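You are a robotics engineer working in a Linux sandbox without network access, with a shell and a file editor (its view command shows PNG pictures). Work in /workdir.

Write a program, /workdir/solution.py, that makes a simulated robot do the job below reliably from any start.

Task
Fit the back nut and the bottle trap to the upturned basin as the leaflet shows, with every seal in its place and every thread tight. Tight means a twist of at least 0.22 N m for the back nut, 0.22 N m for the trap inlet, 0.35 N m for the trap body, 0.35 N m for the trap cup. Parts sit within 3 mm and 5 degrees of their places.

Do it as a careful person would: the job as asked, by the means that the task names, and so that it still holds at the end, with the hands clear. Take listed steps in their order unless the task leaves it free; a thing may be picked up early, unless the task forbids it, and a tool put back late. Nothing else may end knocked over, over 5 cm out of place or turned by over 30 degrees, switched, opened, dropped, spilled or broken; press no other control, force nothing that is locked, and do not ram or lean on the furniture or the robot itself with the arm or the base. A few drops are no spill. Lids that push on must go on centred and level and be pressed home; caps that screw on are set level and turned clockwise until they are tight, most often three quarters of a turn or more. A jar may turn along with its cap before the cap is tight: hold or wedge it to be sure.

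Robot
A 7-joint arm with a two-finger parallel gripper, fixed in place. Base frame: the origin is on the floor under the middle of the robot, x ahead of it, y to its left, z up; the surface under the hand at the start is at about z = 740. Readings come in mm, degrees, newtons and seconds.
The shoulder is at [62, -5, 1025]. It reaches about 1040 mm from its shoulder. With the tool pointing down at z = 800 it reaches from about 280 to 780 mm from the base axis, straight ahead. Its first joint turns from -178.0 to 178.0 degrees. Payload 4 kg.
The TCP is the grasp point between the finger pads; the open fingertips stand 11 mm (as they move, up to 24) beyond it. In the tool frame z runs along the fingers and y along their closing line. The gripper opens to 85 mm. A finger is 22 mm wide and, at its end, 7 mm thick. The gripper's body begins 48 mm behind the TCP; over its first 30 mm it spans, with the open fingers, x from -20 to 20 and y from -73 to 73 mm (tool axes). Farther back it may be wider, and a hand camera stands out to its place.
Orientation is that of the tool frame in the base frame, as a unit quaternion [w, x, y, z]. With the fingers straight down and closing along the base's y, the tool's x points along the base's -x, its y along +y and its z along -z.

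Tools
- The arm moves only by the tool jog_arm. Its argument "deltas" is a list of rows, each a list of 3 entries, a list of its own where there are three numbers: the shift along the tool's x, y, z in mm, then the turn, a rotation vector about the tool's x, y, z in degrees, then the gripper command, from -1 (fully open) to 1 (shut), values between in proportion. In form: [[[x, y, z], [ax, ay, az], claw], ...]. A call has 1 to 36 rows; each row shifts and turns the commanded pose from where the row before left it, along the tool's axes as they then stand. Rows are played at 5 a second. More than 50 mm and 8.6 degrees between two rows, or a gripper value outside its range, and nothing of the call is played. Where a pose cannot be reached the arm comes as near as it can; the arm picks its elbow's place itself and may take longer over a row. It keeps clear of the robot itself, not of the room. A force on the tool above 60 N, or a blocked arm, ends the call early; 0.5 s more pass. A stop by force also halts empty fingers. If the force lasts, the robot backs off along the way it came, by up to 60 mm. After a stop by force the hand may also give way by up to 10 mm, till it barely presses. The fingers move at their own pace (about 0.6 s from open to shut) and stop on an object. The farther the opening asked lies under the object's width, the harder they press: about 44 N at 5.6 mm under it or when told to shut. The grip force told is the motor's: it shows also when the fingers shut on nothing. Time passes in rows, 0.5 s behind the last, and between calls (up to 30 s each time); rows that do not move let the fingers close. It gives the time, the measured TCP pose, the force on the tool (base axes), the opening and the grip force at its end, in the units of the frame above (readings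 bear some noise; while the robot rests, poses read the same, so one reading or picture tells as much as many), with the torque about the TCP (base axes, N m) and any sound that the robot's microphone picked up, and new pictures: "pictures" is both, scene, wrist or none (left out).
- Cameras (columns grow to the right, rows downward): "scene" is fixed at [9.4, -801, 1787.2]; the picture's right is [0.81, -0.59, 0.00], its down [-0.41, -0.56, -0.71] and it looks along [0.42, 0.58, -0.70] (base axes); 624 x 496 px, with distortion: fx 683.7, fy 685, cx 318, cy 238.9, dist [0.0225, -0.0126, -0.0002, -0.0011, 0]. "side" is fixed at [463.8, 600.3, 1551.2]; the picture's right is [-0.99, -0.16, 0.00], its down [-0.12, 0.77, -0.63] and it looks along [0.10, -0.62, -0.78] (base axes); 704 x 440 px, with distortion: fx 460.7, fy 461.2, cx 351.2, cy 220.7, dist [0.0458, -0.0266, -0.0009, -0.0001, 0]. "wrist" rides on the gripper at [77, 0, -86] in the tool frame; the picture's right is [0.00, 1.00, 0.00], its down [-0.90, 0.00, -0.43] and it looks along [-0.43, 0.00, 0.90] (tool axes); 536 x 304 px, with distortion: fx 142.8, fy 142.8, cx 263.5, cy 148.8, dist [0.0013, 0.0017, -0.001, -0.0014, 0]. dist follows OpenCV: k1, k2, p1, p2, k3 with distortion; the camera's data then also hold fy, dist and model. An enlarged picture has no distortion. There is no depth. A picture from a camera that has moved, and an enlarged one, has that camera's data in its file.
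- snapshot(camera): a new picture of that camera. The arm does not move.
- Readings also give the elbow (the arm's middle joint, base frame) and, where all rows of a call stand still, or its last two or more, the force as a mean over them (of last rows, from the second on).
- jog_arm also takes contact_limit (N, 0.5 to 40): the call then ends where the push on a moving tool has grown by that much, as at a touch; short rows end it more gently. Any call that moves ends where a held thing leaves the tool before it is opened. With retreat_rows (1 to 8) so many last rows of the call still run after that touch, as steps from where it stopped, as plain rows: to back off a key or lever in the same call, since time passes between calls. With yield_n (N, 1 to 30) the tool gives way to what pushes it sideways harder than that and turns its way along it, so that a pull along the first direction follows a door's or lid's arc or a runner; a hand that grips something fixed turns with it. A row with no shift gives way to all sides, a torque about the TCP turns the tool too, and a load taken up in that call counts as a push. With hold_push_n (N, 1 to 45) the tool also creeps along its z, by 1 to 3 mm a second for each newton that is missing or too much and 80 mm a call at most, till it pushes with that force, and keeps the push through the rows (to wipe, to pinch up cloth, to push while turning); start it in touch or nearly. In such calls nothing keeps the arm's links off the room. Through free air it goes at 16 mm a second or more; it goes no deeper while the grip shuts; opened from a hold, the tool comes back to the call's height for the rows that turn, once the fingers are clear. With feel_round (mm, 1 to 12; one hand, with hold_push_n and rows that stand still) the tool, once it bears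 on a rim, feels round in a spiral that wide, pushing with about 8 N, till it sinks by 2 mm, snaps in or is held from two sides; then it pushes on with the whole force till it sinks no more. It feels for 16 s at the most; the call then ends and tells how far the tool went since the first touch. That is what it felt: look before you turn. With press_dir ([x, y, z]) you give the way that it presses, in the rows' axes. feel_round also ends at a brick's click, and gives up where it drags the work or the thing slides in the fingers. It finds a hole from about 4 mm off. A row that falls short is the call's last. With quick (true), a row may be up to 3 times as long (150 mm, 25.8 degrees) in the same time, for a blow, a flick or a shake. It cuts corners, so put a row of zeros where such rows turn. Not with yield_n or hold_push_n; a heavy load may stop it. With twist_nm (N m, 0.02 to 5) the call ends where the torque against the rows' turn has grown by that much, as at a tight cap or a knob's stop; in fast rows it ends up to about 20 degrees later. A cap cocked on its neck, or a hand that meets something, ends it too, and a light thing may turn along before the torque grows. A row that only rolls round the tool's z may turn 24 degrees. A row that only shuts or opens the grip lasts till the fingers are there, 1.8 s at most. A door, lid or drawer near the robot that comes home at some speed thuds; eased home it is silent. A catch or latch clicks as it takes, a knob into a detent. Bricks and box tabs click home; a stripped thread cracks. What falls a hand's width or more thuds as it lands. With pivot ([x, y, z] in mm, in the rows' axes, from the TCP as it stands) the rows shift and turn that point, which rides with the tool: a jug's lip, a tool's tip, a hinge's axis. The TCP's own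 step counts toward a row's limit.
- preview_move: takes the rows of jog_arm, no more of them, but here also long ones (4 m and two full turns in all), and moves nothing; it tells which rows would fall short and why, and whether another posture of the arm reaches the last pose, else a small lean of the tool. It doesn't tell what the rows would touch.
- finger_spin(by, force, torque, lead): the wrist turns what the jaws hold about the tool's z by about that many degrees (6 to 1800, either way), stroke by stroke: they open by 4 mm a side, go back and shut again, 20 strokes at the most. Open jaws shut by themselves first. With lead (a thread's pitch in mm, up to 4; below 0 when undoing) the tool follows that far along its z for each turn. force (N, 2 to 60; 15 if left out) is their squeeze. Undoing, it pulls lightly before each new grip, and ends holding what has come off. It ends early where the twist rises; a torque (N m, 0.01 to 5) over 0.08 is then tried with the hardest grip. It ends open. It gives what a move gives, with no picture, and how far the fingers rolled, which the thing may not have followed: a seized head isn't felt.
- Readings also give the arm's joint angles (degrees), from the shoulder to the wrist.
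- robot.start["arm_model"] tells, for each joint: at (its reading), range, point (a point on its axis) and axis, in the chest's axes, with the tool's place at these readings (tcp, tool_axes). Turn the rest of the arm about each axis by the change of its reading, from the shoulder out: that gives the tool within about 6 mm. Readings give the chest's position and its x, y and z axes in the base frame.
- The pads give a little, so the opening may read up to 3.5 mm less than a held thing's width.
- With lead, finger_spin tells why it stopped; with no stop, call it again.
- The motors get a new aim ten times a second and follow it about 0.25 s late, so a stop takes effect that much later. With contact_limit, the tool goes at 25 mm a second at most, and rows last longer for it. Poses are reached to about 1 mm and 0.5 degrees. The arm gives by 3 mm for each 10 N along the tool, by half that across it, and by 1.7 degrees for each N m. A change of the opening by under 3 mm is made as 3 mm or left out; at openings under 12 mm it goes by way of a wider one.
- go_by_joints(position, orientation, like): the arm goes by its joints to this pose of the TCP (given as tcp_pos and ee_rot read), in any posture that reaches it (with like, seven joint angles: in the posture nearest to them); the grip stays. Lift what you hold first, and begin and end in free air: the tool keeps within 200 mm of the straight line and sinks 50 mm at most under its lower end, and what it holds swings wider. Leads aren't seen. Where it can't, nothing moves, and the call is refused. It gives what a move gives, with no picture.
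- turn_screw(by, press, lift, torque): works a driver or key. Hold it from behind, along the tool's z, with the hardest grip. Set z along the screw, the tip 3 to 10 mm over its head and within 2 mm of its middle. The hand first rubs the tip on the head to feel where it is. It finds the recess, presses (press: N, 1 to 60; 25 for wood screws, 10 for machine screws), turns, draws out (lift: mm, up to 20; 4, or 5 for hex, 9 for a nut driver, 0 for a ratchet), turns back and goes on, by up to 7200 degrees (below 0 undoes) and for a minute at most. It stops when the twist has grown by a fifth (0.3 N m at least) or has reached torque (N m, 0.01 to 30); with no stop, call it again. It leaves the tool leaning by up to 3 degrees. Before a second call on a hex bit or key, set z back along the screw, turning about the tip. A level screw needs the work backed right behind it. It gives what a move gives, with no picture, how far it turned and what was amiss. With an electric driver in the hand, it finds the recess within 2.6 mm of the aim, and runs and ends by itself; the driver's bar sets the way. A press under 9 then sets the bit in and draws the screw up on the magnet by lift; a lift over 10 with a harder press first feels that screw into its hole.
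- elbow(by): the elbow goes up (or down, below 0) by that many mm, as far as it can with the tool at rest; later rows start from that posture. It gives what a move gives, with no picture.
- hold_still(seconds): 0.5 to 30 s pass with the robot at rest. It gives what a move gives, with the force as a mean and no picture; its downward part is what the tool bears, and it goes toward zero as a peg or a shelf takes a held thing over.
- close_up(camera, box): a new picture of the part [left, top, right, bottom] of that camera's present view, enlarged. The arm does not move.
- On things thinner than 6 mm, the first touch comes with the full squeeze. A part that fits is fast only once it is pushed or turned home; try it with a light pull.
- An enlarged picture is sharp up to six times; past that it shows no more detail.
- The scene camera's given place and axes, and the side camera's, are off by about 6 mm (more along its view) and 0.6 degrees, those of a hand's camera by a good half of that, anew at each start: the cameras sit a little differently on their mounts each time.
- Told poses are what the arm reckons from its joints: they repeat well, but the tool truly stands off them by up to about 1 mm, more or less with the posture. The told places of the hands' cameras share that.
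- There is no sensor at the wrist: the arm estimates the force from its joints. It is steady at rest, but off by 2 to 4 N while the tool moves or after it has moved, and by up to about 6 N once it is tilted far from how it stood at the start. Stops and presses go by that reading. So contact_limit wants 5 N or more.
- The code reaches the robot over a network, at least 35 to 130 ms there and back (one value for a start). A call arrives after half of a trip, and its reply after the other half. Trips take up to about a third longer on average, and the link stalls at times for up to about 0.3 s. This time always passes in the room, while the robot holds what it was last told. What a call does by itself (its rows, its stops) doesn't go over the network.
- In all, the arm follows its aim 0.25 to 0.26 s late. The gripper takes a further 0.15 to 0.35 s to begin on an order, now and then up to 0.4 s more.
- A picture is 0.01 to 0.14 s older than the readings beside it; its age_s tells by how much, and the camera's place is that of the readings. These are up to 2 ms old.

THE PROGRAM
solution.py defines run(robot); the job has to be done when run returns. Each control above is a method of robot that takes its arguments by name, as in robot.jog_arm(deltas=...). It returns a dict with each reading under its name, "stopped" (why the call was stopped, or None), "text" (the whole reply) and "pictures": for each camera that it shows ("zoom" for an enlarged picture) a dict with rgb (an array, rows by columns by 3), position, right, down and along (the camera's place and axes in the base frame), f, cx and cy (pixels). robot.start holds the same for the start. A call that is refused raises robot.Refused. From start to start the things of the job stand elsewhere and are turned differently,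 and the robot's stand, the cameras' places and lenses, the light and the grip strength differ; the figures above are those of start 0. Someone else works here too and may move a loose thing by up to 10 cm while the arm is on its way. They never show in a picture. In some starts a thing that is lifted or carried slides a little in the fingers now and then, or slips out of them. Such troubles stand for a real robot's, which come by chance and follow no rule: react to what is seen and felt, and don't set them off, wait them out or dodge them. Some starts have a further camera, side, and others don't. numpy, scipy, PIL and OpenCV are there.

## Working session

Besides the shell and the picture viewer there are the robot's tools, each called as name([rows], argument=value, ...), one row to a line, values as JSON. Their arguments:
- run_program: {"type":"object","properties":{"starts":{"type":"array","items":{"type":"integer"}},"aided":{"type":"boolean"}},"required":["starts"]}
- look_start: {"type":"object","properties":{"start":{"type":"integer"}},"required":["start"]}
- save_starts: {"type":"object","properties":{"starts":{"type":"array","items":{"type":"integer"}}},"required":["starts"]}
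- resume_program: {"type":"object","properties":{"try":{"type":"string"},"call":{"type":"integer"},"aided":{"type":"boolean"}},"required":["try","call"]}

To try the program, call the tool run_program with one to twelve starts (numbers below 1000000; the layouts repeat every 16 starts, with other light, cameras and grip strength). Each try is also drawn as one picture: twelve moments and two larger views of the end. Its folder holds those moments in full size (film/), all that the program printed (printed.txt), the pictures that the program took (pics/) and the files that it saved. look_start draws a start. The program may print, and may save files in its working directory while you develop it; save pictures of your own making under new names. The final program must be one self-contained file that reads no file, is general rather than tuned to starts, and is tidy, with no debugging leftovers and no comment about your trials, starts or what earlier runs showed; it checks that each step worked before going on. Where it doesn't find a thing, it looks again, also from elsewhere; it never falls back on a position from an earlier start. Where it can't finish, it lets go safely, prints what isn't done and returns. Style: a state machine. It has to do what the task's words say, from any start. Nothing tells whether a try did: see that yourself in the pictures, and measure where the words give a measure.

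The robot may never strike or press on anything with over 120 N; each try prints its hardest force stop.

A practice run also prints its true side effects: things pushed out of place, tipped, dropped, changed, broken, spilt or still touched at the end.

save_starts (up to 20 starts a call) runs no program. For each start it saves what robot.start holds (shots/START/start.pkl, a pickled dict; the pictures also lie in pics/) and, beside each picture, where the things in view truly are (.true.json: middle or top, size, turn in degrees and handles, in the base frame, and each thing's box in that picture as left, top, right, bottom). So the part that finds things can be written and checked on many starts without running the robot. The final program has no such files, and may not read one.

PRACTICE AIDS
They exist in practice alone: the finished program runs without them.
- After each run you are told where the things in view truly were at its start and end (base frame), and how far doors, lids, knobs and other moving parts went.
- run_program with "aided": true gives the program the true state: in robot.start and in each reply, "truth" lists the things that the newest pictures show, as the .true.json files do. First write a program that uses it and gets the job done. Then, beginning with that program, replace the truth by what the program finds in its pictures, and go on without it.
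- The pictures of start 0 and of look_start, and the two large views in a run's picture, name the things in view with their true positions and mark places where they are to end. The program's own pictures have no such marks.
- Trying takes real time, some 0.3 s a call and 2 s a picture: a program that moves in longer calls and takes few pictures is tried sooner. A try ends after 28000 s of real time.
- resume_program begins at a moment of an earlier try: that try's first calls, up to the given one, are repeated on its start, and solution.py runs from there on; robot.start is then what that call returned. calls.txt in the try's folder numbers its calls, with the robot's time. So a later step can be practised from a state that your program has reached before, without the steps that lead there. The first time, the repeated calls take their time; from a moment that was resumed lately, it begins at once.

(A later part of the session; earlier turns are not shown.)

```bash
cd /workdir; cat src/g_job.py
```

```text
# ---------------------------------------------------------------- the job

# Rounds of pictures over the table: the camera's distance from the base, its height over the table,
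# its direction relative to outward, and the bearings at which it stops.
SURVEYS = ((630, 445, 90, (38, 16, -6, -26, -44)),
           (760, 400, 0, (-48, -28, -8, 12, 36)),
           (520, 420, -90, (62, 42, 22, 2, -18, -38, -58)))

# Views of the waste stub: the camera's direction relative to outward, the tool's lean,
# and where the stub is from the camera in the tool's axes.
CALIBRATION_VIEWS = ((90, 0, (0, 0, 135)), (90, 0, (-50, 90, 200)), (30, 0, (-30, -70, 150)), (-30, 0, (-30, 70, 150)),
                     (-90, 0, (-50, -90, 200)), (-90, 0, (0, 0, 135)), (-90, 20, (0, 0, 150)))

TRIES_PER_PART = 20


class Job:
    """The state machine. Each state is a method that returns the next one, or None at the end."""

    def __init__(self, robot):
        self.robot, self.room, self.arm = robot, Room(), Arm(robot)
        self.planner = Planner(self.room, self.arm)
        self.grasp = None
        self.staging = None
        self.pictures = []
        self.calibrated = self.tight = False
        self.surveys = self.tries = 0

    def run(self):
        state = self.begin
        while state:
            try:
                state = state()
            except (Trouble, self.robot.Refused) as trouble:
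                print(f'{self.part.name if self.part else "end"}: {state.__name__}: {trouble}')
                state = self.after_trouble(state)

    def after_trouble(self, state):
        self.tries += 1
        if state == self.finish or self.tries > TRIES_PER_PART + 3:
            return self.report
        return self.let_go if state == self.set_down else self.recover

    @property
    def waiting(self):
        return [part for part in LEAFLET_ORDER if part not in self.room.fitted]

    @property
    def part(self):
        return next(iter(self.waiting), None)

    # ------------------------------------------------------------ helpers

    def travel(self, goal):
        balls = laden_balls(self.part, self.grasp) if self.grasp else hand_balls(self.arm.opening)
        way = self.planner.route(goal, balls)
        if not way:
            raise Trouble('there is no clear way')
        self.arm.move(*way)
        self.arm.raise_elbow()
        if np.linalg.norm(self.arm.pose.p - goal.p) > 12 or angle_between(self.arm.pose.axis, goal.axis) > 4:
            raise Trouble('the arm fell short')
        self.check_grip()

    def check_grip(self):
        if self.grasp and not self.arm.holding(self.grasp.width):
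            raise Trouble('the fingers do not hold it')

    def on_the_stack(self):
        """Whether the held part is so far down on the stack that it cannot fall off."""
        foot = self.arm.pose @ self.grasp.tool.inv.p
        return np.linalg.norm(level(foot - self.room.basin.p)) < 12 and foot[2] < self.room.stack_top() - 6

    def look(self, point, radius, **options):
        """Close pictures of a point from three sides."""
        self.arm.grip(OPEN)
        pictures = []
        for pose in self.planner.views(point, 3, without=self.waiting, **options):
            self.travel(pose)
            pictures.append(self.arm.picture(point, radius))
        return pictures

    def examine(self, part, place):
        """Looks at a place for a part; the tall parts are alike in colour, so they are told apart by shape."""
        pictures = self.look(place, 58 if part.flat else 68)
        if len(pictures) > 1:
            self.room.recognise([part] if part.flat else [other for other in self.waiting if not other.flat], pictures, place)

    def close_on(self, grasp):
        """Shuts the fingers. A limp washer that buckles round its peg is let spring back and gripped anew."""
        buckles = self.part.limp and not grasp.pinch
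        for _ in range(4 if buckles else 1):
            self.arm.grip(grasp.opening)
            self.arm.grip(grasp.width - 3 * grasp.pinch if self.part.soft else grasp.width - 5.6 if buckles else 0)
            if self.arm.holding(grasp.width):
                break

    def release(self):
        """Opens the fingers; a squashed seal is let out by steps, so that it does not spring away."""
        grasp, self.grasp = self.grasp, None
        if grasp and self.part.soft and not grasp.pinch:
            for opening in np.arange(self.arm.width + 3.2, self.part.grip_width + 3, 3.2):
                self.arm.grip(opening)
        self.arm.grip(grasp.opening if grasp else self.arm.width + 6)

    def rise_clear(self, height):
        """Goes straight up until the fingertips are over a height."""
        rise = max(height + 12 - lowest(hand_balls(self.arm.width), self.arm.pose), 0)
        self.arm.move(within_reach(self.arm.pose.moved(rise * Z)), step=15)

    def parking(self):
        """A pose well above everything, at the arm's present bearing."""
        bearing = np.clip(heading(self.arm.pose.p), -60, 60)
        return Pose(480 * towards(bearing) + (self.room.table + 360) * Z, hand(bearing + 90))

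    def over_stack(self, height, width, yaws=BEARINGS):
        """The handiest upright pose on the stack's axis with the fingertips at a height."""
        anchor = level(self.room.basin.p) + height * Z
        return min((tool_at(anchor, towards(yaw), -Z, width) for yaw in yaws), key=self.planner.effort)

    def reach_down(self, height, opening, bearing, force):
        """Lowers the fingers astride the stack, along a bearing, until they touch or their tips are at a height."""
        self.arm.grip(opening)
        tool = self.over_stack(height, opening, (bearing, bearing + 180))
        hover = tool.moved((self.room.stack_top() + 20 - height) * Z)
        self.travel(hover)
        self.arm.settle(hover)
        self.arm.feel(tool, force)

    # ------------------------------------------------------------ states: getting to know the room

    def begin(self):
        self.arm.grip(OPEN)
        self.arm.unwind(self.parking())
        return self.survey

    def survey(self):
        """Takes a round of pictures, another round each time, and finds the large things in them."""
        radius, height, yaw, bearings = SURVEYS[self.surveys % len(SURVEYS)]
        self.surveys += 1
        self.arm.grip(OPEN)
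        self.pictures = []
        for bearing in bearings:
            R = hand(bearing + yaw)
            self.travel(within_reach(Pose(radius * towards(bearing) + (self.room.table + height) * Z - R @ self.arm.mount.p, R)))
            self.pictures.append(self.arm.wide_picture())
        if self.calibrated:
            return self.search
        self.room.find_basin(self.pictures)
        if self.room.basin:
            self.room.find_leaflet(self.pictures)
        if not self.room.leaflet:
            raise Trouble('the basin and the leaflet are not in the pictures')
        return self.calibrate

    def calibrate(self):
        """Finds the waste stub exactly, and with it how the camera sits on its mount."""
        top = self.room.basin.p + STUB_TOP * Z
        pictures, sightings = [], []
        for yaw, lean, offset in CALIBRATION_VIEWS:
            R = hand(heading(top) + yaw, lean * np.cross(unit(level(top)), Z))
            self.travel(within_reach(Pose(top - R @ (offset + self.arm.mount.p), R)))
            picture = self.arm.picture(top, 38)
            poses = search(STUB_BORE, [Pose(top)], [picture], box(14, 1.2, range(-12, 13, 4)), 1.2, 2)
            pose, share = best_fit(STUB_BORE, poses, [picture], UPRIGHT, (2, 1.2, 0.8, 0.6), 1.5)
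            if share > 0.4:
                pictures.append(picture)
                sightings.append(pose.p)
        if len(pictures) < 5:
            raise Trouble('the waste stub is not clear in the pictures')
        top = calibrate(pictures, sightings, top[2])[0]
        top, correction, misfit = calibrate(pictures, sightings, self.touch_stub(top))
        if misfit > 0.7:
            raise Trouble('the views of the waste stub do not agree')
        self.arm.correction, self.room.table, self.calibrated = correction, top[2] - STUB_TOP, True
        self.room.basin = Pose(top - STUB_TOP * Z, self.room.basin.R)
        for picture in self.pictures:
            picture.pose = picture.pose @ correction
        self.room.find_leaflet(self.pictures)
        return self.search

    def touch_stub(self, top):
        """The height of the stub's rim, by a touch with both fingertips."""
        self.arm.grip(32)
        hover = tool_at(top + 12 * Z, unit(level(top)), -Z, 32)
        hover = min((hover, hover.turned(180 * Z, hover.p)), key=self.planner.effort)
        self.travel(hover)
        self.arm.settle(hover)
        short = self.arm.feel(hover.moved(-22 * Z))
        height = self.arm.pose.p[2] - tip(self.arm.width)
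        self.arm.move(hover)
        if not 2 < short < 18:
            raise Trouble('the waste stub is not where it was seen')
        return height

    def search(self):
        """Takes a close look at the likely places of each part whose place is not known."""
        self.room.find_board(self.pictures)
        seen = []
        for part in sorted(self.waiting, key=lambda part: not part.flat):
            if part not in self.room.loose:
                for place in self.room.likely_places(part, self.pictures)[:5]:
                    if part.flat or all(np.linalg.norm(place - other) > 30 for other in seen):
                        self.examine(part, place)
                        seen += [] if part.flat else [place]
                    if part in self.room.loose:
                        break
        if self.part in self.room.loose:
            return self.find
        self.tries += 2
        return self.check if self.tries <= TRIES_PER_PART else self.finish

    # ------------------------------------------------------------ states: taking a part

    def find(self):
        """Looks afresh at the place where the part was last known to be."""
        if self.tries > TRIES_PER_PART:
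            return self.finish
        if self.part in self.room.loose:
            self.examine(self.part, self.room.loose.pop(self.part) @ self.part.middle)
        if self.part not in self.room.loose:
            return self.survey
        self.surveys = 0
        stubborn = len(self.planner.failed) % 4 == 3
        if self.part.limp and self.room.on_peg(self.part) and (self.part.thin or stubborn):
            return self.unseat
        return self.nudge if stubborn and not self.room.threaded(self.part) else self.pick

    def nudge(self):
        """Pushes a part that cannot be taken where it lies a little way aside."""
        poses = None if self.room.threaded(self.part) else self.planner.nudge(self.part)
        if not poses:
            raise Trouble('there is no way to take it')
        self.planner.failed.append(poses[1])
        self.arm.grip(0)
        self.travel(poses[0])
        if self.arm.feel(poses[1]) < 5:
            self.arm.feel(poses[2], 10)
        self.room.loose[self.part] = self.room.loose[self.part].moved(0.7 * level(self.arm.pose.p - poses[1].p))
        self.arm.move(self.arm.pose.moved(poses[0].p - poses[1].p), step=15)
        self.tries += 1
        return self.find

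    def unseat(self):
        """A limp seal on its peg offers no hold, so a fingertip first lifts one side onto the peg."""
        poses = self.planner.scoop(self.part)
        if not poses:
            raise Trouble('there is no room to lift its edge')
        self.arm.grip(30)
        self.travel(poses[0])
        self.arm.settle(poses[0])
        if self.arm.feel(poses[1]) > 3:
            raise Trouble('the finger met something on the way down')
        self.arm.settle(poses[1])
        self.arm.move(*poses[2:-1], step=5)
        self.arm.move(poses[-1], step=15)
        self.tries += 1
        return self.find

    def pick(self):
        part = self.part
        grasp, self.staging = self.planner.grasp_to_fit(part), None
        if not grasp:
            grasp, self.staging = self.planner.grasp_to_shift(part)
        if not grasp:
            return self.nudge
        self.arm.grip(grasp.opening)
        self.travel(approach(part, self.room.loose[part], grasp)[0])
        picture = self.arm.picture(self.room.loose[part] @ part.middle, 52)
        if not self.room.confirm(part, picture, self.arm.pose, self.arm.width):
            raise Trouble('it is no longer where it was seen')
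        hover, tool = approach(part, self.room.loose[part], grasp)
        self.planner.failed.append(tool)
        self.arm.settle(hover)
        if self.arm.feel(tool.moved(-Z if part.height < 6 else 0 * Z), 8) > 3.5:
            self.arm.move(hover, step=15)
            raise Trouble('the fingers met something on the way in')
        self.close_on(grasp)
        self.grasp, self.tight = grasp, False
        del self.room.loose[part]
        self.check_grip()
        self.arm.move(self.arm.pose.moved(25 * Z), step=8)
        self.check_grip()
        self.planner.failed.pop()
        return self.set_down if self.staging else self.carry

    def set_down(self):
        """Puts the held part on the table: as planned, or upright at the nearest free spot."""
        part = self.part
        pose = self.staging or self.planner.put_down(part, self.grasp, self.planner.free_spots(part, self.arm.pose.p), [np.eye(3)])[1]
        if not pose:
            raise Trouble('there is no place to set it down')
        tool = pose @ self.grasp.tool
        self.travel(tool.moved(18 * Z))
        self.arm.settle(tool.moved(18 * Z))
        self.arm.feel(tool.moved(-4 * Z), 6)
        self.release()
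        self.room.loose[part] = pose
        self.arm.move(self.arm.pose.moved(-50 * tool.axis), step=15)
        self.tries += 1
        return self.find

    # ------------------------------------------------------------ states: fitting a part

    def carry(self):
        """Brings the part over the stack and looks how it sits in the fingers now."""
        self.travel(self.poses_on_stack()[0])
        self.arm.settle(self.poses_on_stack()[0])
        held = self.arm.pose @ self.grasp.tool.inv
        picture = self.arm.picture(held @ self.part.middle, 45)
        held = self.room.in_hand(self.part, held, picture, self.arm.pose, self.arm.width)
        if not held:
            raise Trouble('it is not seen in the fingers')
        self.grasp = replace(self.grasp, tool=held.inv @ self.arm.pose)
        return self.place

    def poses_on_stack(self):
        poses = self.planner.put_on(self.part, self.grasp)
        if not poses:
            raise Trouble('it cannot be put on as it is held')
        return poses

    def place(self):
        """Lowers the part until it bears, and lets go. One that stops short is helped to find its way by feel."""
        part = self.part
        hover, tool = self.poses_on_stack()
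        if self.grasp.pinch:
            slack = part.pinch_level / 2 or np.inf
        else:
            slack = 10 if part.flat and not part.torque else 3.5
        self.arm.move(hover, step=10)
        self.arm.settle(hover)
        self.arm.feel(tool.moved(-3 * Z))
        if self.arm.pose.p[2] > tool.p[2] + slack:
            self.arm.feel_round()
            self.arm.feel(tool.moved(-3 * Z))
        short = self.arm.pose.p[2] > tool.p[2] + slack
        if short and not self.grasp.pinch and not self.on_the_stack():
            self.arm.move(self.arm.pose.moved((hover.p[2] - self.arm.pose.p[2]) * Z), step=8)
            self.tries += 1
            return self.carry if self.tries % 3 else self.recover
        self.release()
        if part.torque and not short:
            return self.tighten
        self.rise_clear(self.room.stack_top() + part.height)
        return self.check

    def tighten(self):
        part = self.part
        foot = self.room.goal(part).p[2] + part.run_in
        self.arm.grip(part.grip_width + 14)
        tool = self.over_stack(foot + part.grip_level, part.grip_width)
        if np.linalg.norm(level(self.arm.pose.p - tool.p)) > 20:
            self.travel(tool.moved(35 * Z))
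        self.arm.move(tool, step=8)
        self.arm.settle(tool)
        turned = 0
        for _ in range(4):
            degrees, self.tight = self.arm.spin(part.torque)
            turned += degrees
            if self.tight or turned > 1800:
                break
        if self.tight:
            self.arm.grip(part.grip_width + 14)
            self.arm.move(Pose(self.arm.pose.p, turn(20 * Z) @ tool.R))
            self.arm.heave()
        self.arm.grip(part.grip_width + 14)
        self.rise_clear(foot + part.height)
        self.tries += not self.tight
        return self.check

    def check(self):
        """Looks at the stack to see whether the part is on it, and how."""
        part, goal = self.part, self.room.goal(self.part)
        pose = self.room.on_stack(part, self.look(goal @ part.middle + 10 * Z, 55, distance=200, slant=40))
        if pose is None:
            return self.survey
        offset, proud = np.linalg.norm(level(pose.p - goal.p)), pose.p[2] - goal.p[2]
        centred = offset < 3 and pose.tilt < (10 if proud < 1 else 5)
        if centred and proud < 2.8 and (self.tight or not part.torque):
            self.room.fitted[part] = goal
            self.tight, self.tries, self.surveys, self.planner.failed = False, 0, 0, []
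            return self.find if self.part else self.finish
        self.tries += 1
        self.room.loose[part] = pose
        if self.tries > TRIES_PER_PART:
            return self.finish
        if centred and part.torque and proud < part.run_in + 3:
            del self.room.loose[part]
            return self.tighten
        if part.torque or not part.flat or pose.tilt > 50 or offset > 14 or self.tries % 8 == 0:
            return self.pick
        return self.press if offset < 2 or self.tries % 3 else self.centre

    def centre(self):
        """Centres a ring that lies askew on the stack by closing the fingers round it."""
        part = self.part
        pose = self.room.loose.pop(part)
        height = max((pose @ part.skin)[:, 2].min() - 3, self.room.goal(part).p[2] + 1)
        self.reach_down(height, 2 * part.radius + 26, heading(pose.p - self.room.basin.p), 8)
        for opening in (8, 4, 0, 10):
            self.arm.grip(2 * part.radius + opening)
        self.rise_clear(self.room.stack_top() + part.height)
        return self.check

    def press(self):
        """Pushes down the high side of a ring that has jammed on its way down."""
        part = self.part
        pose = self.room.loose.pop(part)
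        opening = 2 * part.bore - (8 if self.tries % 2 else 0.5)
        self.reach_down(self.room.goal(part).p[2] + part.height, opening, heading(pose.axis), 24)
        self.rise_clear(self.room.stack_top() + part.height)
        return self.check

    # ------------------------------------------------------------ states: troubles and the end

    def recover(self):
        """After a trouble: what is still held is set down; what is not is looked for."""
        if self.grasp and self.arm.holding(self.grasp.width) and not self.on_the_stack():
            self.staging = None
            return self.set_down
        return self.let_go

    def let_go(self):
        """Opens the fingers and backs away; then looks for the part under the hand, or on the stack if that is near."""
        held, place = self.grasp, self.arm.pose.p
        self.release()
        self.arm.move(within_reach(self.arm.pose.moved(-40 * self.arm.pose.axis)), step=15)
        if self.arm.contorted():
            self.rise_clear(self.room.table + 330)
            self.arm.unwind(self.parking())
        if not self.calibrated:
            return self.survey if self.tries <= TRIES_PER_PART else self.finish
        if (held or self.part not in self.room.loose) and np.linalg.norm(level(place - self.room.basin.p)) < 100:
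            return self.check
        if held:
            self.room.loose[self.part] = self.room.resting(self.part, np.eye(3), place + 15 * self.arm.pose.axis)
        return self.find

    def finish(self):
        self.travel(self.parking())
        return self.report

    def report(self):
        print('Not done: ' + ', '.join(part.name for part in self.waiting) if self.waiting else 'The trap is fitted.')


def run(robot):
    Job(robot).run()
```

```bash
cd /workdir; cat src/a_geometry.py src/b_things.py
```

```text
"""Fits the back nut and the bottle trap to the upturned basin.

The hand camera finds each part by fitting a solid model to the edges in its pictures. A state
machine then takes the parts in the leaflet's order: find, grasp, place, tighten, check.
Lengths are in mm and angles in degrees.
"""
import itertools
from dataclasses import dataclass, replace
from functools import cached_property

import cv2
import numpy as np
from scipy.optimize import least_squares
from scipy.spatial.transform import Rotation

# ---------------------------------------------------------------- geometry

X, Y, Z = np.eye(3)


def unit(v):
    return v / (np.linalg.norm(v, axis=-1, keepdims=True) + 1e-9)


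def level(v):
    return v * (1, 1, 0)


def wrap(angle):
    return (angle + 180) % 360 - 180


def turn(vector):
    return Rotation.from_rotvec(vector, degrees=True).as_matrix()


def heading(v):
    return np.degrees(np.arctan2(v[1], v[0]))


def towards(angle):
    return turn(angle * Z)[:, 0]


def angle_between(a, b):
    return np.degrees(np.arccos(np.clip(unit(a) @ unit(b), -1, 1)))


def swing(a, b):
    """Rotation vector of the shortest turn from direction a to direction b."""
    return unit(np.cross(a, b)) * angle_between(a, b)


def spaced(start, end, step):
    return np.linspace(start, end, max(2, int(np.linalg.norm(np.subtract(end, start)) / step) + 2))


def grid(centre, half, step):
    """Points on a level square; the rows run along x and the columns along y."""
    ticks = np.arange(-(half // step), half // step + 1) * step
    return centre + ticks[:, None, None] * X + ticks[None, :, None] * Y


def box(half, step, heights=(0,)):
    """Shifts to the points of a level square round the origin, at each of some heights."""
    return grid(np.zeros(3), half, step) + np.reshape(heights, (-1, 1, 1, 1)) * Z


class Pose:
    """A rigid transform with position p and rotation matrix R."""

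    def __init__(self, p=(0, 0, 0), R=np.eye(3)):
        self.p, self.R = np.array(p, float), np.array(R, float)

    def __matmul__(self, other):
        if isinstance(other, Pose):
            return Pose(self @ other.p, self.R @ other.R)
        return np.asarray(other) @ self.R.T + self.p

    @cached_property
    def inv(self):
        return Pose(-self.p @ self.R, self.R.T)

    @property
    def axis(self):
        return self.R[:, 2]

    @property
    def tilt(self):
        return angle_between(self.axis, Z)

    def moved(self, shift):
        return Pose(self.p + shift, self.R)

    def turned(self, vector, pivot):
        R = turn(vector)
        return Pose(pivot + R @ (self.p - pivot), R @ self.R)


def spokes(radius, step):
    a = spaced(0, 2 * np.pi, min(step / radius, 0.5))[1:]
    return np.c_[np.cos(a), np.sin(a), 0 * a]


class Solid:
    @cached_property
    def ball(self):
        """Centre and radius of a ball that holds the solid."""
        points = self.skin(10)
        centre = (points.min(0) + points.max(0)) / 2
        return centre, np.linalg.norm(points - centre, axis=1).max() + 1


class Lathe(Solid):
    """A solid turned about the z axis of its pose from a closed profile of (radius, height) corners."""

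    def __init__(self, *profile, pose=Pose()):
        self.pose = pose
        self.corners = np.array([complex(*corner) for corner in profile])
        self.sides = np.roll(self.corners, -1) - self.corners

    def gap(self, points):
        q = self.pose.inv @ points
        w = (np.hypot(q[..., 0], q[..., 1]) + 1j * q[..., 2])[..., None] - self.corners
        along = w / self.sides
        distance = np.abs(w - np.clip(along.real, 0, 1) * self.sides).min(-1)
        crossed = ((w.imag > 0) != (w.imag > self.sides.imag)) & (along.imag * self.sides.imag > 0)
        return np.where(crossed.sum(-1) % 2, -distance, distance)

    def edges(self, eye, step):
        """Points and tangents of the sharp rims, and of the outline as seen from eye."""
        eye = self.pose.inv @ eye
        points, tangents = [], []
        for corner, side, before in zip(self.corners, self.sides, np.roll(self.sides, 1)):
            if corner.real:
                outward = spokes(corner.real, step)
                sight = outward @ eye + 1j * eye[2] - corner
                kept = (abs(np.angle(side / before, deg=True)) > 50) | ((sight / side).imag * (sight / before).imag < 0)
                points.append(corner.real * outward[kept] + corner.imag * Z)
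                tangents.append(np.cross(Z, outward[kept]))
            if side.imag > max(2, abs(side.real) / 2):
                grazing = (corner.real + (eye[2] - corner.imag) * side.real / side.imag) / (np.linalg.norm(level(eye)) + 1e-6)
                for half in np.degrees(np.arccos([grazing])) * (-1, 1) if abs(grazing) < 0.7 else ():
                    start, line = (w.real * towards(heading(eye) + half) + w.imag * Z for w in (corner, side))
                    points.append(spaced(start, start + line, step))
                    tangents.append(np.broadcast_to(unit(line), points[-1].shape))
        return self.pose @ np.vstack(points), np.vstack(tangents) @ self.pose.R.T

    def skin(self, step):
        section = np.concatenate([spaced(a, a + side, step)[:-1] for a, side in zip(self.corners, self.sides)])
        return self.pose @ np.vstack([w.real * spokes(w.real, step) + w.imag * Z for w in section if w.real > 1])


def tube(outer, inner, bottom, top, pose=Pose()):
    return Lathe((inner, bottom), (outer, bottom), (outer, top), (inner, top), pose=pose)


@dataclass
class Block(Solid):
    """A box between two corners in the frame of its pose."""
    low: tuple
    high: tuple
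    pose: Pose = Pose()

    def gap(self, points):
        q = self.pose.inv @ points
        excess = np.maximum(q - self.high, self.low - q)
        return np.linalg.norm(np.maximum(excess, 0), axis=-1) + np.minimum(excess.max(-1), 0)

    def edges(self, eye, step):
        corners = np.array(list(itertools.product(*zip(self.low, self.high))), float)
        lines = [spaced(a, b, step) for a, b in itertools.combinations(corners, 2) if np.count_nonzero(a - b) == 1]
        tangents = [np.broadcast_to(unit(line[-1] - line[0]), line.shape) for line in lines]
        return self.pose @ np.vstack(lines), np.vstack(tangents) @ self.pose.R.T

    def skin(self, step):
        q = np.array(list(itertools.product(*(spaced(a, b, step) for a, b in zip(self.low, self.high)))))
        return self.pose @ q[(np.isclose(q, self.low) | np.isclose(q, self.high)).any(1)]


def gap(solids, pose, points):
    """Signed distance from points to solids that stand at pose."""
    local = pose.inv @ points
    return np.minimum.reduce([solid.gap(local) for solid in solids])


def skin(solids, step):
    return np.vstack([solid.skin(step) for solid in solids])


def outline(solids, pose, eye, step, screens=()):
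    """Points and tangents of the edges seen from eye; screens are other (solids, pose) in the way."""
    points, tangents = map(np.vstack, zip(*(solid.edges(pose.inv @ eye, step) for solid in solids)))
    points, tangents = pose @ points, tangents @ pose.R.T
    rays = points[:, None] + unit(eye - points)[:, None] * np.r_[1:5, 5:75:2.5][:, None]
    seen = np.all([gap(*body, rays).min(1) > -0.2 for body in [(solids, pose), *screens]], axis=0)
    return points[seen], tangents[seen]


# ---------------------------------------------------------------- the things of the job

@dataclass(frozen=True)
class Paint:
    """A colour relative to the basin's white: shares of red, green and blue, and a range of brightness."""
    shares: tuple = (0.335, 0.335, 0.33)
    spread: float = 0.045
    darkest: float = 0.15
    brightest: float = 9.0

    def likeness(self, rgb):
        distance = np.linalg.norm(rgb / (rgb.sum(-1, keepdims=True) + 1e-3) - self.shares, axis=-1)
        bright = rgb.max(-1)
        return np.exp(-0.5 * (distance / self.spread) ** 2) * (bright > self.darkest) * (bright < self.brightest)


CHROME = Paint(darkest=0.05)
BRASS = Paint((0.49, 0.375, 0.135), 0.055)
WOOD = Paint((0.42, 0.34, 0.24), 0.04)


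@dataclass(frozen=True, eq=False)
class Part:
    """A part in its own frame: the origin is the middle of its foot as it is fitted, and z points up."""
    name: str
    solids: tuple
    paint: Paint
    seat: float                 # height of its foot over the table once it is fitted
    grip_width: float           # its width where the fingers take it from above
    grip_level: float           # height of the fingertips over its foot in that grasp
    clarity: float              # the share of its outline that shows as edges in a close picture
    two_way: bool = False       # either face may be up
    torque: float = 0           # N m with which it is screwed tight; 0 for a loose fit
    run_in: float = 0           # how far its thread draws it down
    soft: bool = False          # it is carried squashed
    limp: bool = False          # off its peg it keeps its shape only if it is pinched by its wall
    thin: bool = False          # even on its peg it cannot be taken from outside

    @cached_property
    def corners(self):
        return self.solids[0].corners

    @cached_property
    def height(self):
        return self.corners.imag.max()

    @cached_property
    def radius(self):
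        return self.corners.real.max()

    @cached_property
    def bore(self):
        return self.corners.real.min()

    @cached_property
    def middle(self):
        return self.height / 2 * Z

    @cached_property
    def skin(self):
        return skin(self.solids, 5)

    @cached_property
    def flat(self):
        return self.height < self.radius

    @cached_property
    def pinch_level(self):
        """How far its foot stands out beyond the fingertips when its wall is pinched."""
        return self.height - 4.5 if self.height > 6 else 0

    @cached_property
    def wall(self):
        """Points inside its wall, which show its colour from any side."""
        radius = (self.radius + self.bore) / 2
        return radius * spokes(radius, 3) + self.middle


OUTLET_LEVEL, OUTLET_REACH = 35.0, 50.0
BODY_TURNS = 919.0              # degrees from where the body is set on to where it ends, with its seal pressed

BLACK = Part('black washer', (tube(28, 21, 0, 8),), Paint(darkest=0.1, brightest=0.36), 70, 55, 0.5, 0.48,
             two_way=True, limp=True)
WHITE = Part('white washer', (tube(28, 21, 0, 4),), Paint(darkest=0.72), 78, 55, 0, 0.6, two_way=True)
NUT = Part('back nut', (Lathe((20.6, 0), (28.2, 0), (28.2, 2.5), (26.6, 3), (26.6, 15), (20.6, 15)),),
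           BRASS, 82, 54, 4, 0.28, torque=0.5, run_in=7)
BLUE = Part('blue seal', (Lathe((12.4, 0), (15, 0), (16.5, 7), (19.4, 7), (19.4, 11), (12.4, 11)),),
            Paint((0.17, 0.29, 0.54), 0.08), 108, 38, 5.5, 0.5, soft=True)
INLET = Part('trap inlet', (Lathe((21, 0), (26.8, 0), (26.8, 19), (16, 20), (16, 47), (12.8, 47), (12.8, 14), (21, 14)),),
             CHROME, 103, 54, 5, 0.31, torque=0.5, run_in=7)
RED = Part('red seal', (tube(22, 16.6, 0, 5),), Paint((0.58, 0.23, 0.19), 0.07), 123, 43, 0, 0.5,
           two_way=True, limp=True, thin=True)
BODY = Part('trap body', (Lathe((16.5, 0), (27.5, 1), (27.5, 55), (24, 55), (24, 70), (21.2, 70), (21.2, 29)),
                          tube(14.5, 12, 24, OUTLET_REACH, Pose(OUTLET_LEVEL * Z, turn(90 * Y)))),
            CHROME, 128, 47.5, 56.5, 0.2, torque=0.5, run_in=5)
DIP = Part('dip tube', (tube(16, 13.4, 0, 60),), Paint(darkest=0.55), 157, 31.5, 42, 0.6, two_way=True)
GREEN = Part('green seal', (tube(29, 25, 0, 4),), Paint((0.24, 0.46, 0.3), 0.055), 183, 57, 0, 0.5,
             two_way=True, limp=True, thin=True)
CUP = Part('trap cup', (Lathe((25, 0), (29.1, 0), (29.1, 37), (24.5, 45.5), (0, 48), (0, 44), (25, 40)),),
           CHROME, 187, 58, 20, 0.2, torque=0.5, run_in=5)
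LEAFLET_ORDER = (BLACK, WHITE, NUT, BLUE, INLET, RED, BODY, DIP, GREEN, CUP)

STUB_TOP = 114.7
STUB_BORE = (tube(16.2, 0, 0, 0.01),)
STUB = tube(20.5, 16.2, 70, STUB_TOP)
CLAMPS = tuple(Block((115, -11.5, 0), (154.5, 11.5, 37), Pose(R=turn(angle * Z))) for angle in (45, 135, 225, 315))
BASIN_MARKS = (tube(128, 0, 0, 4), STUB)
BASIN = (Lathe((0, 0), (128, 0), (128, 5), (122, 6), (114, 33), (92, 57), (52, 70), (0, 70)), STUB, *CLAMPS)
SHEET = Block((0, -210, -297), (1, 210, 0), Pose((38, 0, 265), turn(26.8 * Y)))
LEAFLET = (Block(SHEET.low, (12, 210, 0), SHEET.pose), Block((-96, -210, 0), (96, 210, 3)))
BOARD_TOP, PEDESTAL_TOP = 12.0, 20.0
PEDESTALS = {BLACK: (-90, -50, 0), WHITE: (0, 50, 0), RED: (-90, 50, 0), GREEN: (90, -50, 0)}
BOARD = (Block((-130, -90, 0), (130, 90, 12)),
         *(Lathe((0, 12), (ring.radius - 2.4, 12), (ring.radius - 2.4, 20), (ring.bore - 2.6, 20), (ring.bore - 2.6, 23),
                 (0, 23), pose=Pose(place)) for ring, place in PEDESTALS.items()))
```

```bash
cd /workdir; cat src/c_vision.py src/d_room.py
```

```text
# ---------------------------------------------------------------- vision

PLANAR = (1, 1, 0, 0, 0, 1)
UPRIGHT = (1, 1, 1, 0, 0, 1)
FREE = (1, 1, 1, 1, 1, 1)


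class Picture:
    """An undistorted picture with its camera's pose."""

    def __init__(self, shot, correction=Pose()):
        self.shot, self.correction, self.rgb = shot, correction, shot['rgb']
        self.pose = Pose(shot['position'], np.c_[shot['right'], shot['down'], shot['along']]) @ correction
        self.f, self.centre = shot['f'], np.array([shot['cx'], shot['cy']])

    def widened(self, factor):
        """The picture stretched sideways, so that a ring that is squashed between the fingers looks round."""
        rgb = cv2.resize(self.rgb, None, fx=factor, fy=1)
        return Picture({**self.shot, 'rgb': rgb, 'cx': (self.centre[0] + 0.5) * factor - 0.5}, self.correction)

    def project(self, points):
        q = self.pose.inv @ points
        return (self.f * q[..., :2] / np.maximum(q[..., 2:], 1) + self.centre).astype(np.float32)

    def shows(self, points):
        uv = self.project(points)
        return ((uv > 2) & (uv < np.subtract(self.rgb.shape[1::-1], 3))).all(-1)

    def pixel_size(self, point):
        return (self.pose.inv @ point)[2] / self.f

    def sample(self, image, points):
        """Values of an image of this picture's size at a two-dimensional array of points."""
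        return cv2.remap(image, self.project(points), None, cv2.INTER_LINEAR)

    @cached_property
    def edge_field(self):
        """Edge strength from 0 to 1 times the doubled normal direction; soft shadows are left out."""
        image = cv2.GaussianBlur(np.sqrt(self.rgb.astype(np.float32) + 10), (0, 0), 1.1)
        image = image @ np.float32([[0.33, 0.5, 0], [0.34, -0.5, 0.4], [0.33, 0, -0.4]])
        slopes = [cv2.Sobel(image, -1, *order) * 50 + 128 for order in ((1, 0), (0, 1))]
        gx, gy = [s - cv2.medianBlur(np.clip(s + 0.5, 0, 255).astype(np.uint8), 13) for s in slopes]
        doubled = cv2.GaussianBlur(np.dstack([(gx ** 2 - gy ** 2).sum(2), (2 * gx * gy).sum(2)]), (0, 0), 0.6)
        strength = np.sqrt(np.linalg.norm(doubled, axis=2)) + 1e-3
        scale = cv2.dilate(strength, np.ones((7, 7))) + 3.5 * max(np.percentile(strength, 30), 2)
        return doubled / (strength * scale)[..., None]

    @cached_property
    def busy(self):
        """From 0 where the picture is plain to 1 at clear edges."""
        return cv2.dilate(np.clip(np.linalg.norm(self.edge_field, axis=2) * 4 - 1.8, 0, 1), np.ones((3, 3)))

    def doubled_normals(self, points, tangents):
        tx, ty = unit(self.project(points + tangents) - self.project(points)).T
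        return np.c_[ty ** 2 - tx ** 2, -2 * tx * ty]

    def match(self, points, tangents, reach):
        """For each outline point: the direction across the edge, the offset of the best edge, its strength."""
        across = unit(np.cross(tangents, points - self.pose.p))
        offsets = np.linspace(-1, 1, 25) * max(reach, self.pixel_size(points.mean(0)))
        field = self.sample(self.edge_field, points[:, None] + across[:, None] * offsets[:, None])
        response = np.einsum('nkc,nc->nk', field, self.doubled_normals(points, tangents))
        response = np.maximum(cv2.blur(response, (1, 5)), 0)
        best = (response * (1 - 0.3 * np.abs(offsets) / offsets[-1])).argmax(1)
        return across, offsets[best], response[np.arange(len(best)), best]

    def scan(self, points, tangents, shifts, spread):
        """Summed edge support of an outline for each of many shifts, and how many of its points are in view."""
        key = 'spread%d' % spread
        if key not in self.__dict__:
            angles = np.arange(12) * np.pi / 6
            maps = np.maximum(self.edge_field @ np.float32([np.cos(angles), np.sin(angles)]), 0) ** 2
            maps = np.dstack([cv2.dilate(m, np.ones((2 * spread + 1,) * 2)) for m in np.moveaxis(maps, 2, 0)])
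            self.__dict__[key] = np.pad(maps, ((1, 1), (1, 1), (0, 0)), constant_values=np.nan)
        maps = self.__dict__[key]
        normals = self.doubled_normals(points, tangents)
        bins = np.rint(np.arctan2(normals[:, 1], normals[:, 0]) * 6 / np.pi).astype(int) % 12
        q = np.float32(self.pose.inv @ points) + np.float32(shifts @ self.pose.R)[:, None]
        u, v = [np.clip(self.f * q[..., k] / np.maximum(q[..., 2], 1) + self.centre[k] + 1.5, 0, maps.shape[1 - k] - 1).astype(int)
                for k in (0, 1)]
        values = maps[v, u, bins]
        return np.nansum(values, 1), np.isfinite(values).sum(1)


def visible_edges(solids, pose, picture, step, screens):
    points, tangents = outline(solids, pose, picture.pose.p, step, screens)
    seen = picture.shows(points)
    return points[seen], tangents[seen]


def robust_solve(rows, offsets, weights, stiffness, scale):
    """Least squares that plays down the offsets that do not agree with the rest."""
    step = np.zeros(rows.shape[1])
    for attempt in range(4):
        w = weights / (1 + ((offsets - rows @ step) / (scale * (1 if attempt else 3))) ** 2)
        step = np.linalg.solve(rows.T * w @ rows + np.diag(stiffness), rows.T * w @ offsets)
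    return step


def support(solids, pose, pictures, step=2.0, screens=()):
    """The share of the outline that lies on edges."""
    strengths = [np.zeros(1)]
    for picture in pictures:
        points, tangents = visible_edges(solids, pose, picture, step, screens)
        if len(points):
            strengths.append(picture.match(points, tangents, 0.45)[2])
    return np.mean(np.concatenate(strengths) ** 2)


def even_support(solids, pose, pictures, screens):
    """Like support, but low unless edges show in every picture and direction; also the outline's length."""
    shares, length = [], 0
    for picture in pictures:
        points, tangents = visible_edges(solids, pose, picture, 2, screens)
        if len(points) < 5:
            shares += [0] * 4
            continue
        strengths, normals = picture.match(points, tangents, 0.45)[2], picture.doubled_normals(points, tangents)
        bins = np.rint(np.arctan2(normals[:, 1], normals[:, 0]) * 2 / np.pi) % 4
        shares += [np.mean(strengths[bins == k] ** 2) for k in range(4) if np.sum(bins == k) > 3]
        length += 2 * len(points) / len(pictures)
    return np.exp(np.mean(np.log(np.add(shares or 0, 0.02)))) - 0.02, length


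def refine(solids, pose, pictures, freedom, reaches=(3, 2, 1.2, 0.8), step=2.0, screens=(), frame=np.eye(3)):
    """Draws the outline onto the edges; freedom names the shifts and turns allowed, in the axes of frame."""
    stiffness = np.where(freedom, [0.1, 0.1, 0.1, 0.01, 0.01, 0.01], 1e9)
    for reach in reaches:
        views = [(picture, *visible_edges(solids, pose, picture, step, screens)) for picture in pictures]
        views = [(points, *picture.match(points, tangents, reach)) for picture, points, tangents in views if len(points)]
        if not views:
            break
        points, across, offsets, strengths = map(np.concatenate, zip(*views))
        pivot = points.mean(0)
        rows = np.c_[across @ frame, np.radians(np.cross(points - pivot, across)) @ frame]
        change = robust_solve(rows, offsets, strengths ** 2, stiffness, reach / 3)
        pose = pose.turned(frame @ change[3:], pivot).moved(frame @ change[:3])
    return pose


def search(solids, poses, pictures, shifts, pitch, step=4.0, screens=(), keep=3):
    """The best few of the given poses, each moved by the one of the shifts at which it finds most edges."""
    shifts = np.reshape(shifts, (-1, 3))
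    found = []
    for pose in poses:
        total, count, expected = np.zeros(len(shifts)), np.zeros(len(shifts)), 1
        for picture in pictures:
            points, tangents = outline(solids, pose, picture.pose.p, step, screens)
            if len(points):
                spread = round(0.55 * pitch * picture.f / np.linalg.norm(points.mean(0) - picture.pose.p))
                summed, seen = picture.scan(points, tangents, shifts, int(np.clip(spread, 1, 6)))
                total, count, expected = total + summed, count + seen, max(expected, len(points))
        scores = total / np.maximum(count, 0.8 * expected)
        found.append((scores.max(), pose.moved(shifts[scores.argmax()])))
    return [pose for _, pose in sorted(found, key=lambda item: -item[0])[:keep]]


def best_fit(solids, poses, pictures, freedom, reaches, step):
    """Refines each pose and returns the best with its support."""
    fits = [refine(solids, pose, pictures, freedom, reaches, step) for pose in poses]
    return max(((pose, support(solids, pose, pictures, step)) for pose in fits), key=lambda fit: fit[1])


def calibrate(pictures, sightings, height):
    """From sightings of one point of known height: its place and the error of the camera's mount."""
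    def misfit(x):
        place, correction = np.r_[x[:2], height], Pose(x[2:5], turn(x[5:]))
        errors = []
        for picture, sighting in zip(pictures, sightings):
            local = picture.pose.inv @ sighting
            error = correction @ local - picture.pose.inv @ place
            errors.append(error - 0.7 * (error @ unit(local)) * unit(local))
        return np.concatenate([*errors, 0.04 * x[2:5], 0.3 * x[5:]])

    x = least_squares(misfit, np.r_[np.mean(sightings, axis=0)[:2], np.zeros(6)], loss='soft_l1', f_scale=0.4).x
    return np.r_[x[:2], height], Pose(x[2:5], turn(x[5:])), np.sqrt(np.mean(misfit(x) ** 2))


# ---------------------------------------------------------------- what is known of the room

def disc(radius, hole=-1):
    """An averaging kernel in the form of a disc or a ring; sizes in cells."""
    distance = np.linalg.norm(grid(np.zeros(3), np.ceil(radius), 1), axis=-1)
    kernel = np.float32((distance <= radius) & (distance > hole))
    return kernel / kernel.sum()


def attitudes(part, thorough):
    """The ways a part may be turned: how it rests on a flat top or, if thorough, how it may lean on something."""
    if part is BODY and not thorough:
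        return [turn(yaw * Z) @ turn(tilt * X) @ turn(roll * Z) for tilt, roll, step in
                ((0, 0, 20), (180, 0, 20), (90, 0, 10), (90, 180, 10)) for yaw in range(0, 360, step)]
    tilts = range(12, 180, 12) if thorough else (0, 180) if part.flat else (0, 111 if part is INLET else 90, 180)
    return [turn(yaw * Z) @ turn(tilt * X) for tilt in tilts if tilt <= 96 or not part.two_way
            for yaw in np.linspace(0, 360, 1 + int(31 * np.sin(np.radians(tilt))), endpoint=False)]


@dataclass
class Fit:
    """A part's model laid over pictures: the share of its outline that lies on edges, and the outline's length."""
    part: Part
    pose: Pose
    share: float
    length: float
    colour: float

    @property
    def weight(self):
        """The evidence for the fit; less for an upturned cup, whose mouth looks much like its bright closed end."""
        return (self.share - 0.05) * self.length * (0.75 if self.part is CUP and self.pose.tilt > 135 else 1)


class Room:
    """Where the fixed things and the parts were last seen."""
    CELL = 4

    def __init__(self):
        self.table = 740.0
        self.basin = self.leaflet = self.board = None
        self.white = np.full(3, 175.0)
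        self.loose = {}
        self.fitted = {}

    def bodies(self, without=()):
        """Everything known, as pairs of solids and pose."""
        fixed = [(BASIN, self.basin), (LEAFLET, self.leaflet), (BOARD, self.board)]
        parts = [(part.solids, pose) for part, pose in {**self.loose, **self.fitted}.items() if part not in without]
        return [(solids, pose) for solids, pose in fixed + parts if pose is not None]

    def stack(self, without=()):
        return [(BASIN[:2], self.basin)] + [(p.solids, pose) for p, pose in self.fitted.items() if p not in without]

    def gaps(self, balls, without=()):
        """Distances from balls (x, y, z, radius) to the table and then to each solid near them."""
        points, radii = balls[:, :3], balls[:, 3]
        gaps = [(points[:, 2] - radii).min() - self.table]
        for solids, pose in self.bodies(without):
            for solid in solids:
                centre, radius = solid.ball
                near = np.linalg.norm(points - pose @ centre, axis=1) < radius + radii + 25
                if near.any():
                    gaps.append((solid.gap(pose.inv @ points[near]) - radii[near]).min())
        return np.array(gaps)

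    def stack_top(self):
        return self.table + max([STUB_TOP] + [part.seat + part.height for part in self.fitted])

    def ground(self, points):
        """The height of the table or of the basin's dome under points."""
        dome = BASIN[0].corners[:1:-1]
        radius = np.linalg.norm(level(points - self.basin.p), axis=-1)
        return self.table + np.interp(radius, dome.real, dome.imag, right=0)

    def goal(self, part):
        """Where a part belongs; the body's outlet points to the right, midway between two clamps."""
        return self.basin @ Pose(part.seat * Z, turn(-90 * Z))

    def cells(self, height):
        cells = grid((650, 0, height), 760, self.CELL)
        return cells + self.ground(cells)[..., None] * Z

    def likeness(self, paint, picture):
        return np.float32(paint.likeness(picture.rgb / self.white))

    def top_view(self, paint, pictures, height):
        return np.max([picture.sample(self.likeness(paint, picture), self.cells(height)) for picture in pictures], axis=0)

    def colour_at(self, pictures, points):
        return np.median(np.vstack([p.sample(p.rgb, points[None])[0][p.shows(points)] for p in pictures]), axis=0)

    def find_basin(self, pictures):
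        start = Pose((650, 0, self.table))
        poses = search(BASIN_MARKS, [start], pictures, box(400, 4), 4, 6)
        pose, share = best_fit(BASIN_MARKS, poses, pictures, PLANAR, (6, 4, 3), 3)
        if share < 0.2:
            return
        turned = [pose.turned(angle * Z, pose.p) for angle in range(-44, 45, 2)]
        pose = max(turned, key=lambda candidate: support(CLAMPS, candidate, pictures, 4))
        self.basin = refine((*CLAMPS, STUB), pose, pictures, PLANAR, (4, 3, 2))
        self.white = self.colour_at(pictures, self.basin @ (70 * spokes(70, 5) + 65 * Z))

    def find_leaflet(self, pictures):
        behind = self.basin.p + 290 * X
        poses = [Pose(behind, turn(angle * Z)) for angle in np.arange(-24, 25, 1.5)]
        poses = search((SHEET,), poses, pictures, box(200, 5), 5, 14, keep=6)
        pose, share = best_fit((SHEET,), poses, pictures, PLANAR, (8, 5, 3), 6)
        if share > 0.3:
            self.leaflet = pose

    def find_board(self, pictures):
        wood = cv2.morphologyEx(np.uint8(self.top_view(WOOD, pictures, 12) > 0.5), cv2.MORPH_CLOSE, np.ones((5, 5)))
        wood = cv2.filter2D(np.float32(wood), -1, disc(80 / self.CELL))
        wood *= np.linalg.norm(self.cells(0) - self.basin.p, axis=-1) < 700
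        if wood.max() < 0.4:
            return
        centre = self.cells(0)[np.unravel_index(wood.argmax(), wood.shape)]
        poses = [Pose(centre, turn(angle * Z)) for angle in range(0, 180, 3)]
        poses = search(BOARD[:1], poses, pictures, box(80, 5), 5, 14)
        poses += [pose.turned(180 * Z, pose.p) for pose in poses]
        pose, share = best_fit(BOARD, poses, pictures, PLANAR, (6, 4, 3), 4)
        if share > 0.22:
            self.board = pose

    def unexplained(self, picture, part):
        """Which pixels do not belong to another known thing; what the part may lie on is left in."""
        mask = np.ones(picture.rgb.shape[:2], np.float32)
        beds = (*BOARD, BASIN[0]) if part.flat and part is not WHITE else BOARD
        for solids, pose in self.bodies([part]):
            for solid in (solid for solid in solids if not any(solid is bed for bed in beds)):
                points = pose @ solid.skin(25)
                uv = picture.project(points[(picture.pose.inv @ points)[:, 2] > 40])
                if len(uv) > 2:
                    cv2.fillConvexPoly(mask, cv2.convexHull(np.int32(uv)), 0)
        return cv2.erode(mask, np.ones((7, 7)))

    def likely_places(self, part, pictures):
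        """Places, best first, where something of the part's colour and size stands alone and unaccounted for."""
        cells = self.cells(15 if part.flat else 28)
        cue = np.zeros(cells.shape[:2], np.float32)
        if part.flat:
            kernel = disc(part.radius / self.CELL + 0.5, part.bore / self.CELL - 0.5)
            around = disc(part.bore / self.CELL - 1)
        else:
            kernel, around = disc(28 / self.CELL), disc(80 / self.CELL, 55 / self.CELL)
        for picture in pictures:
            image = self.likeness(part.paint if part.flat else CHROME, picture) * picture.busy * self.unexplained(picture, part)
            view = picture.sample(cv2.blur(image, (2, 2)), cells)
            cue = np.maximum(cue, cv2.filter2D(view, -1, kernel) - 0.8 * cv2.filter2D(view, -1, around))
        reach = np.linalg.norm(level(cells), axis=-1)
        cue *= (reach > 280) & (reach < 1050) & (cells[..., 0] > 170)
        peaks = np.argwhere((cue == cv2.dilate(cue, np.ones((19, 19)))) & (cue > 0.06))
        places = [cells[peak] for peak in sorted(map(tuple, peaks), key=lambda peak: -cue[peak])]
        if self.board and part in PEDESTALS:
            peg = self.board @ PEDESTALS[part] + PEDESTAL_TOP * Z
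            places.sort(key=lambda place: np.linalg.norm(level(place - peg)) > 25)
        return places

    def resting(self, part, R, place):
        """The pose of a part turned by R with its middle over a place and its lowest point on the ground."""
        pose = Pose(-R @ part.middle, R)
        return pose.moved(level(place) + (self.ground(place) - (pose @ part.skin)[:, 2].min()) * Z)

    def fit(self, part, poses, pictures, shifts):
        """The best fit of a part near any of the poses."""
        screens = self.stack([part])
        poses = search(part.solids, poses, pictures, shifts, 2.4, screens=screens, keep=4)
        poses = [refine(part.solids, pose, pictures, FREE, (2.5, 1.5, 1), 3, screens) for pose in poses]
        fits = [self.judge(part, pose, pictures) for pose in poses]
        return max(fits, key=lambda fit: fit.weight)

    def judge(self, part, pose, pictures):
        share, length = even_support(part.solids, pose, pictures, self.stack([part]))
        shaded = replace(part.paint, darkest=0.6 * part.paint.darkest)
        colour = np.mean([picture.sample(self.likeness(shaded, picture), pose @ part.wall[None]) for picture in pictures])
        clash = min(gap(solids, place, pose @ part.skin).min() for solids, place in self.stack([part]))
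        sunk = self.table - (pose @ part.skin)[:, 2].min()
        return Fit(part, pose, share if colour > 0.25 and clash > -4 and sunk < 4 else 0, length, colour)

    def come_to_rest(self, fit, pictures):
        """Takes the errors in height and tilt out of a fit that is close to a way in which the part can rest."""
        part, pose = fit.part, fit.pose
        middle = pose @ part.middle
        if part.two_way and pose.tilt > 90:
            pose = pose.turned(180 * pose.R[:, 0], middle)
        axis = min([Z, -Z] + ([] if part.flat else [unit(level(pose.axis))]), key=lambda v: angle_between(v, pose.axis))
        rest = pose.turned(swing(pose.axis, axis), middle)
        heights = self.table + np.array([0, BOARD_TOP, PEDESTAL_TOP] if part.flat else [0]) - (rest @ part.skin)[:, 2].min()
        rest = rest.moved(min(heights, key=abs) * Z)
        if angle_between(axis, pose.axis) < 8 and min(np.abs(heights)) < 3.5:
            lying = abs(axis[2]) < 0.5
            freedom, frame = ((1, 1, 0, 1, 0, 1), turn(heading(axis) * Z)) if lying else (PLANAR, np.eye(3))
            starts = [rest.turned(yaw * Z, middle) for yaw in (range(-18, 19, 3) if part is BODY and not lying else (0,))]
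            rests = [refine(part.solids, start, pictures, freedom, (2, 1.2, 0.8), 2, self.stack([part]), frame) for start in starts]
            rest = max(rests, key=lambda pose: support(part.solids, pose, pictures))
            if self.judge(part, rest, pictures).share > 0.8 * fit.share:
                return rest
        return refine(part.solids, pose, pictures, FREE, (1, 0.8), 2, self.stack([part]))

    def fit_anywhere(self, part, pictures, place, thorough):
        """The best fit of a part that rests round about a place, on the ground or on whatever else is near."""
        poses = [self.resting(part, R, place) for R in attitudes(part, thorough)]
        uneven = self.gaps(np.array([[*place, 10 * thorough]]), [part] if thorough else LEAFLET_ORDER)[1:].min(initial=99) < 35
        shifts = box(29, 2.4, np.arange(0, 25 if uneven else 1, 4))
        if part is BODY and thorough:
            barrels = search(part.solids[:1], poses, pictures, shifts, 2.4, keep=4)
            barrels = [refine(part.solids[:1], pose, pictures, FREE, (2.5, 1.5), 3) for pose in barrels]
            poses, shifts = [pose @ Pose(R=turn(roll * Z)) for pose in barrels for roll in range(0, 360, 10)], np.zeros(3)
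        return self.fit(part, poses, pictures, shifts)

    def recognise(self, parts, pictures, place):
        """Finds out which of the parts lies at a place and how, and notes it. Returns that part or None."""
        fits = []
        for thorough in (False, True):
            fits += [self.fit_anywhere(part, pictures, place, thorough) for part in parts]
            best = max(fits, key=lambda fit: fit.weight)
            if best.share > max(best.part.clarity * (0.4 if thorough else 0.8), 0.12):
                self.loose[best.part] = self.come_to_rest(best, pictures)
                return best.part
        return None

    def on_peg(self, part):
        pose = self.loose[part]
        return pose.tilt < 4 and abs(pose.p[2] - self.table - PEDESTAL_TOP) < 1.8 and self.ground(pose.p) == self.table

    def threaded(self, part):
        """Whether a loose part sits round a peg of the board or on the stack."""
        pegs = [self.basin.p] + ([self.board @ place for place in PEDESTALS.values()] if self.board else [])
        return np.linalg.norm(level(pegs - self.loose[part] @ part.middle), axis=1).min() < part.radius

    def confirm(self, part, picture, tool, width):
        """Whether a last picture from close by shows the part where it was seen; corrects its place a little."""
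        screens, before = [(finger_blocks(width), tool), *self.stack()], self.loose[part]
        pose = search(part.solids, [before], [picture], box(9, 1.5), 1.5, 3, screens)[0]
        pose = refine(part.solids, pose, [picture], (1, 1, 0, 0, 0, 0), (1.5, 1, 0.8), 2, screens)
        if support(part.solids, pose, [picture], 2, screens) < 0.5 * part.clarity or np.linalg.norm(pose.p - before.p) > 4:
            return False
        self.loose[part] = pose if part.flat else before.moved((pose.p - before.p) / 2)
        return True

    def in_hand(self, part, expected, picture, tool, width):
        """The pose of a held part, which may have slid or pivoted between the pads; None if it is not seen."""
        if part.soft:
            picture, width = picture.widened(2 * part.radius / width), 2 * part.radius
        screens = [(finger_blocks(width), tool)]
        shifts = box(12, 1.5)[..., (0, 2, 1)] @ tool.R.T
        pivoted = [expected.turned(angle * tool.R[:, 1], tool @ (12 * Z)) for angle in range(-30, 31, 5)]
        slid = search(part.solids, [expected], [picture], shifts, 1.5, 3, screens)[0]
        guesses = [(expected, (1, 1, 0, 0, 0, 0)), (slid, (1, 1, 1, 0, 0, 0))]
        guesses += [(pose, (1, 1, 1, 0, 1, 0)) for pose in search(part.solids, pivoted, [picture], shifts, 1.5, 3, screens)]
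        poses = [refine(part.solids, pose, [picture], FREE if width < part.radius else freedom, (2, 1.2, 0.8), 2, screens, tool.R)
                 for pose, freedom in guesses]
        shares = np.array([support(part.solids, pose, [picture], 2, screens) for pose in poses])
        if shares.max() < 0.35 * part.clarity:
            return None
        pose = poses[np.argmax(shares * (1.45, 1.25, 1, 1, 1))]
        return pose.moved((expected.p - pose.p) @ tool.R[:, 1] * tool.R[:, 1]) if part.soft else pose

    def on_stack(self, part, pictures):
        """The pose of a part that is in its place or hangs on the stack over it; None if it is not there."""
        goal = self.goal(part)
        middle = goal @ part.middle
        upright = [goal.turned(yaw * Z, middle) for yaw in (range(0, 360, 5) if part is BODY else (0,))]
        seated = self.fit(part, upright, pictures, np.arange(0, part.run_in + 2, 1.5)[:, None] * Z)
        tilts = range(10, 180, 12) if part is BLUE else (10, 20, 30, 42)
        askew = [goal.turned(tilt * towards(yaw), middle) for tilt in tilts for yaw in range(0, 360, 20)]
        askew += upright[::3] + ([] if part.two_way else [goal.turned(180 * X, middle)])
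        lifts = np.arange(0, self.stack_top() + 14 - goal.p[2], 2.4)
        hung = self.fit(part, askew, pictures, box(17, 2.4, lifts))
        best = hung if hung.weight > 1.1 * seated.weight else seated
        return best.pose if best.share > max(part.clarity * (0.45 if best.colour > 0.6 else 0.6), 0.12) else None
```

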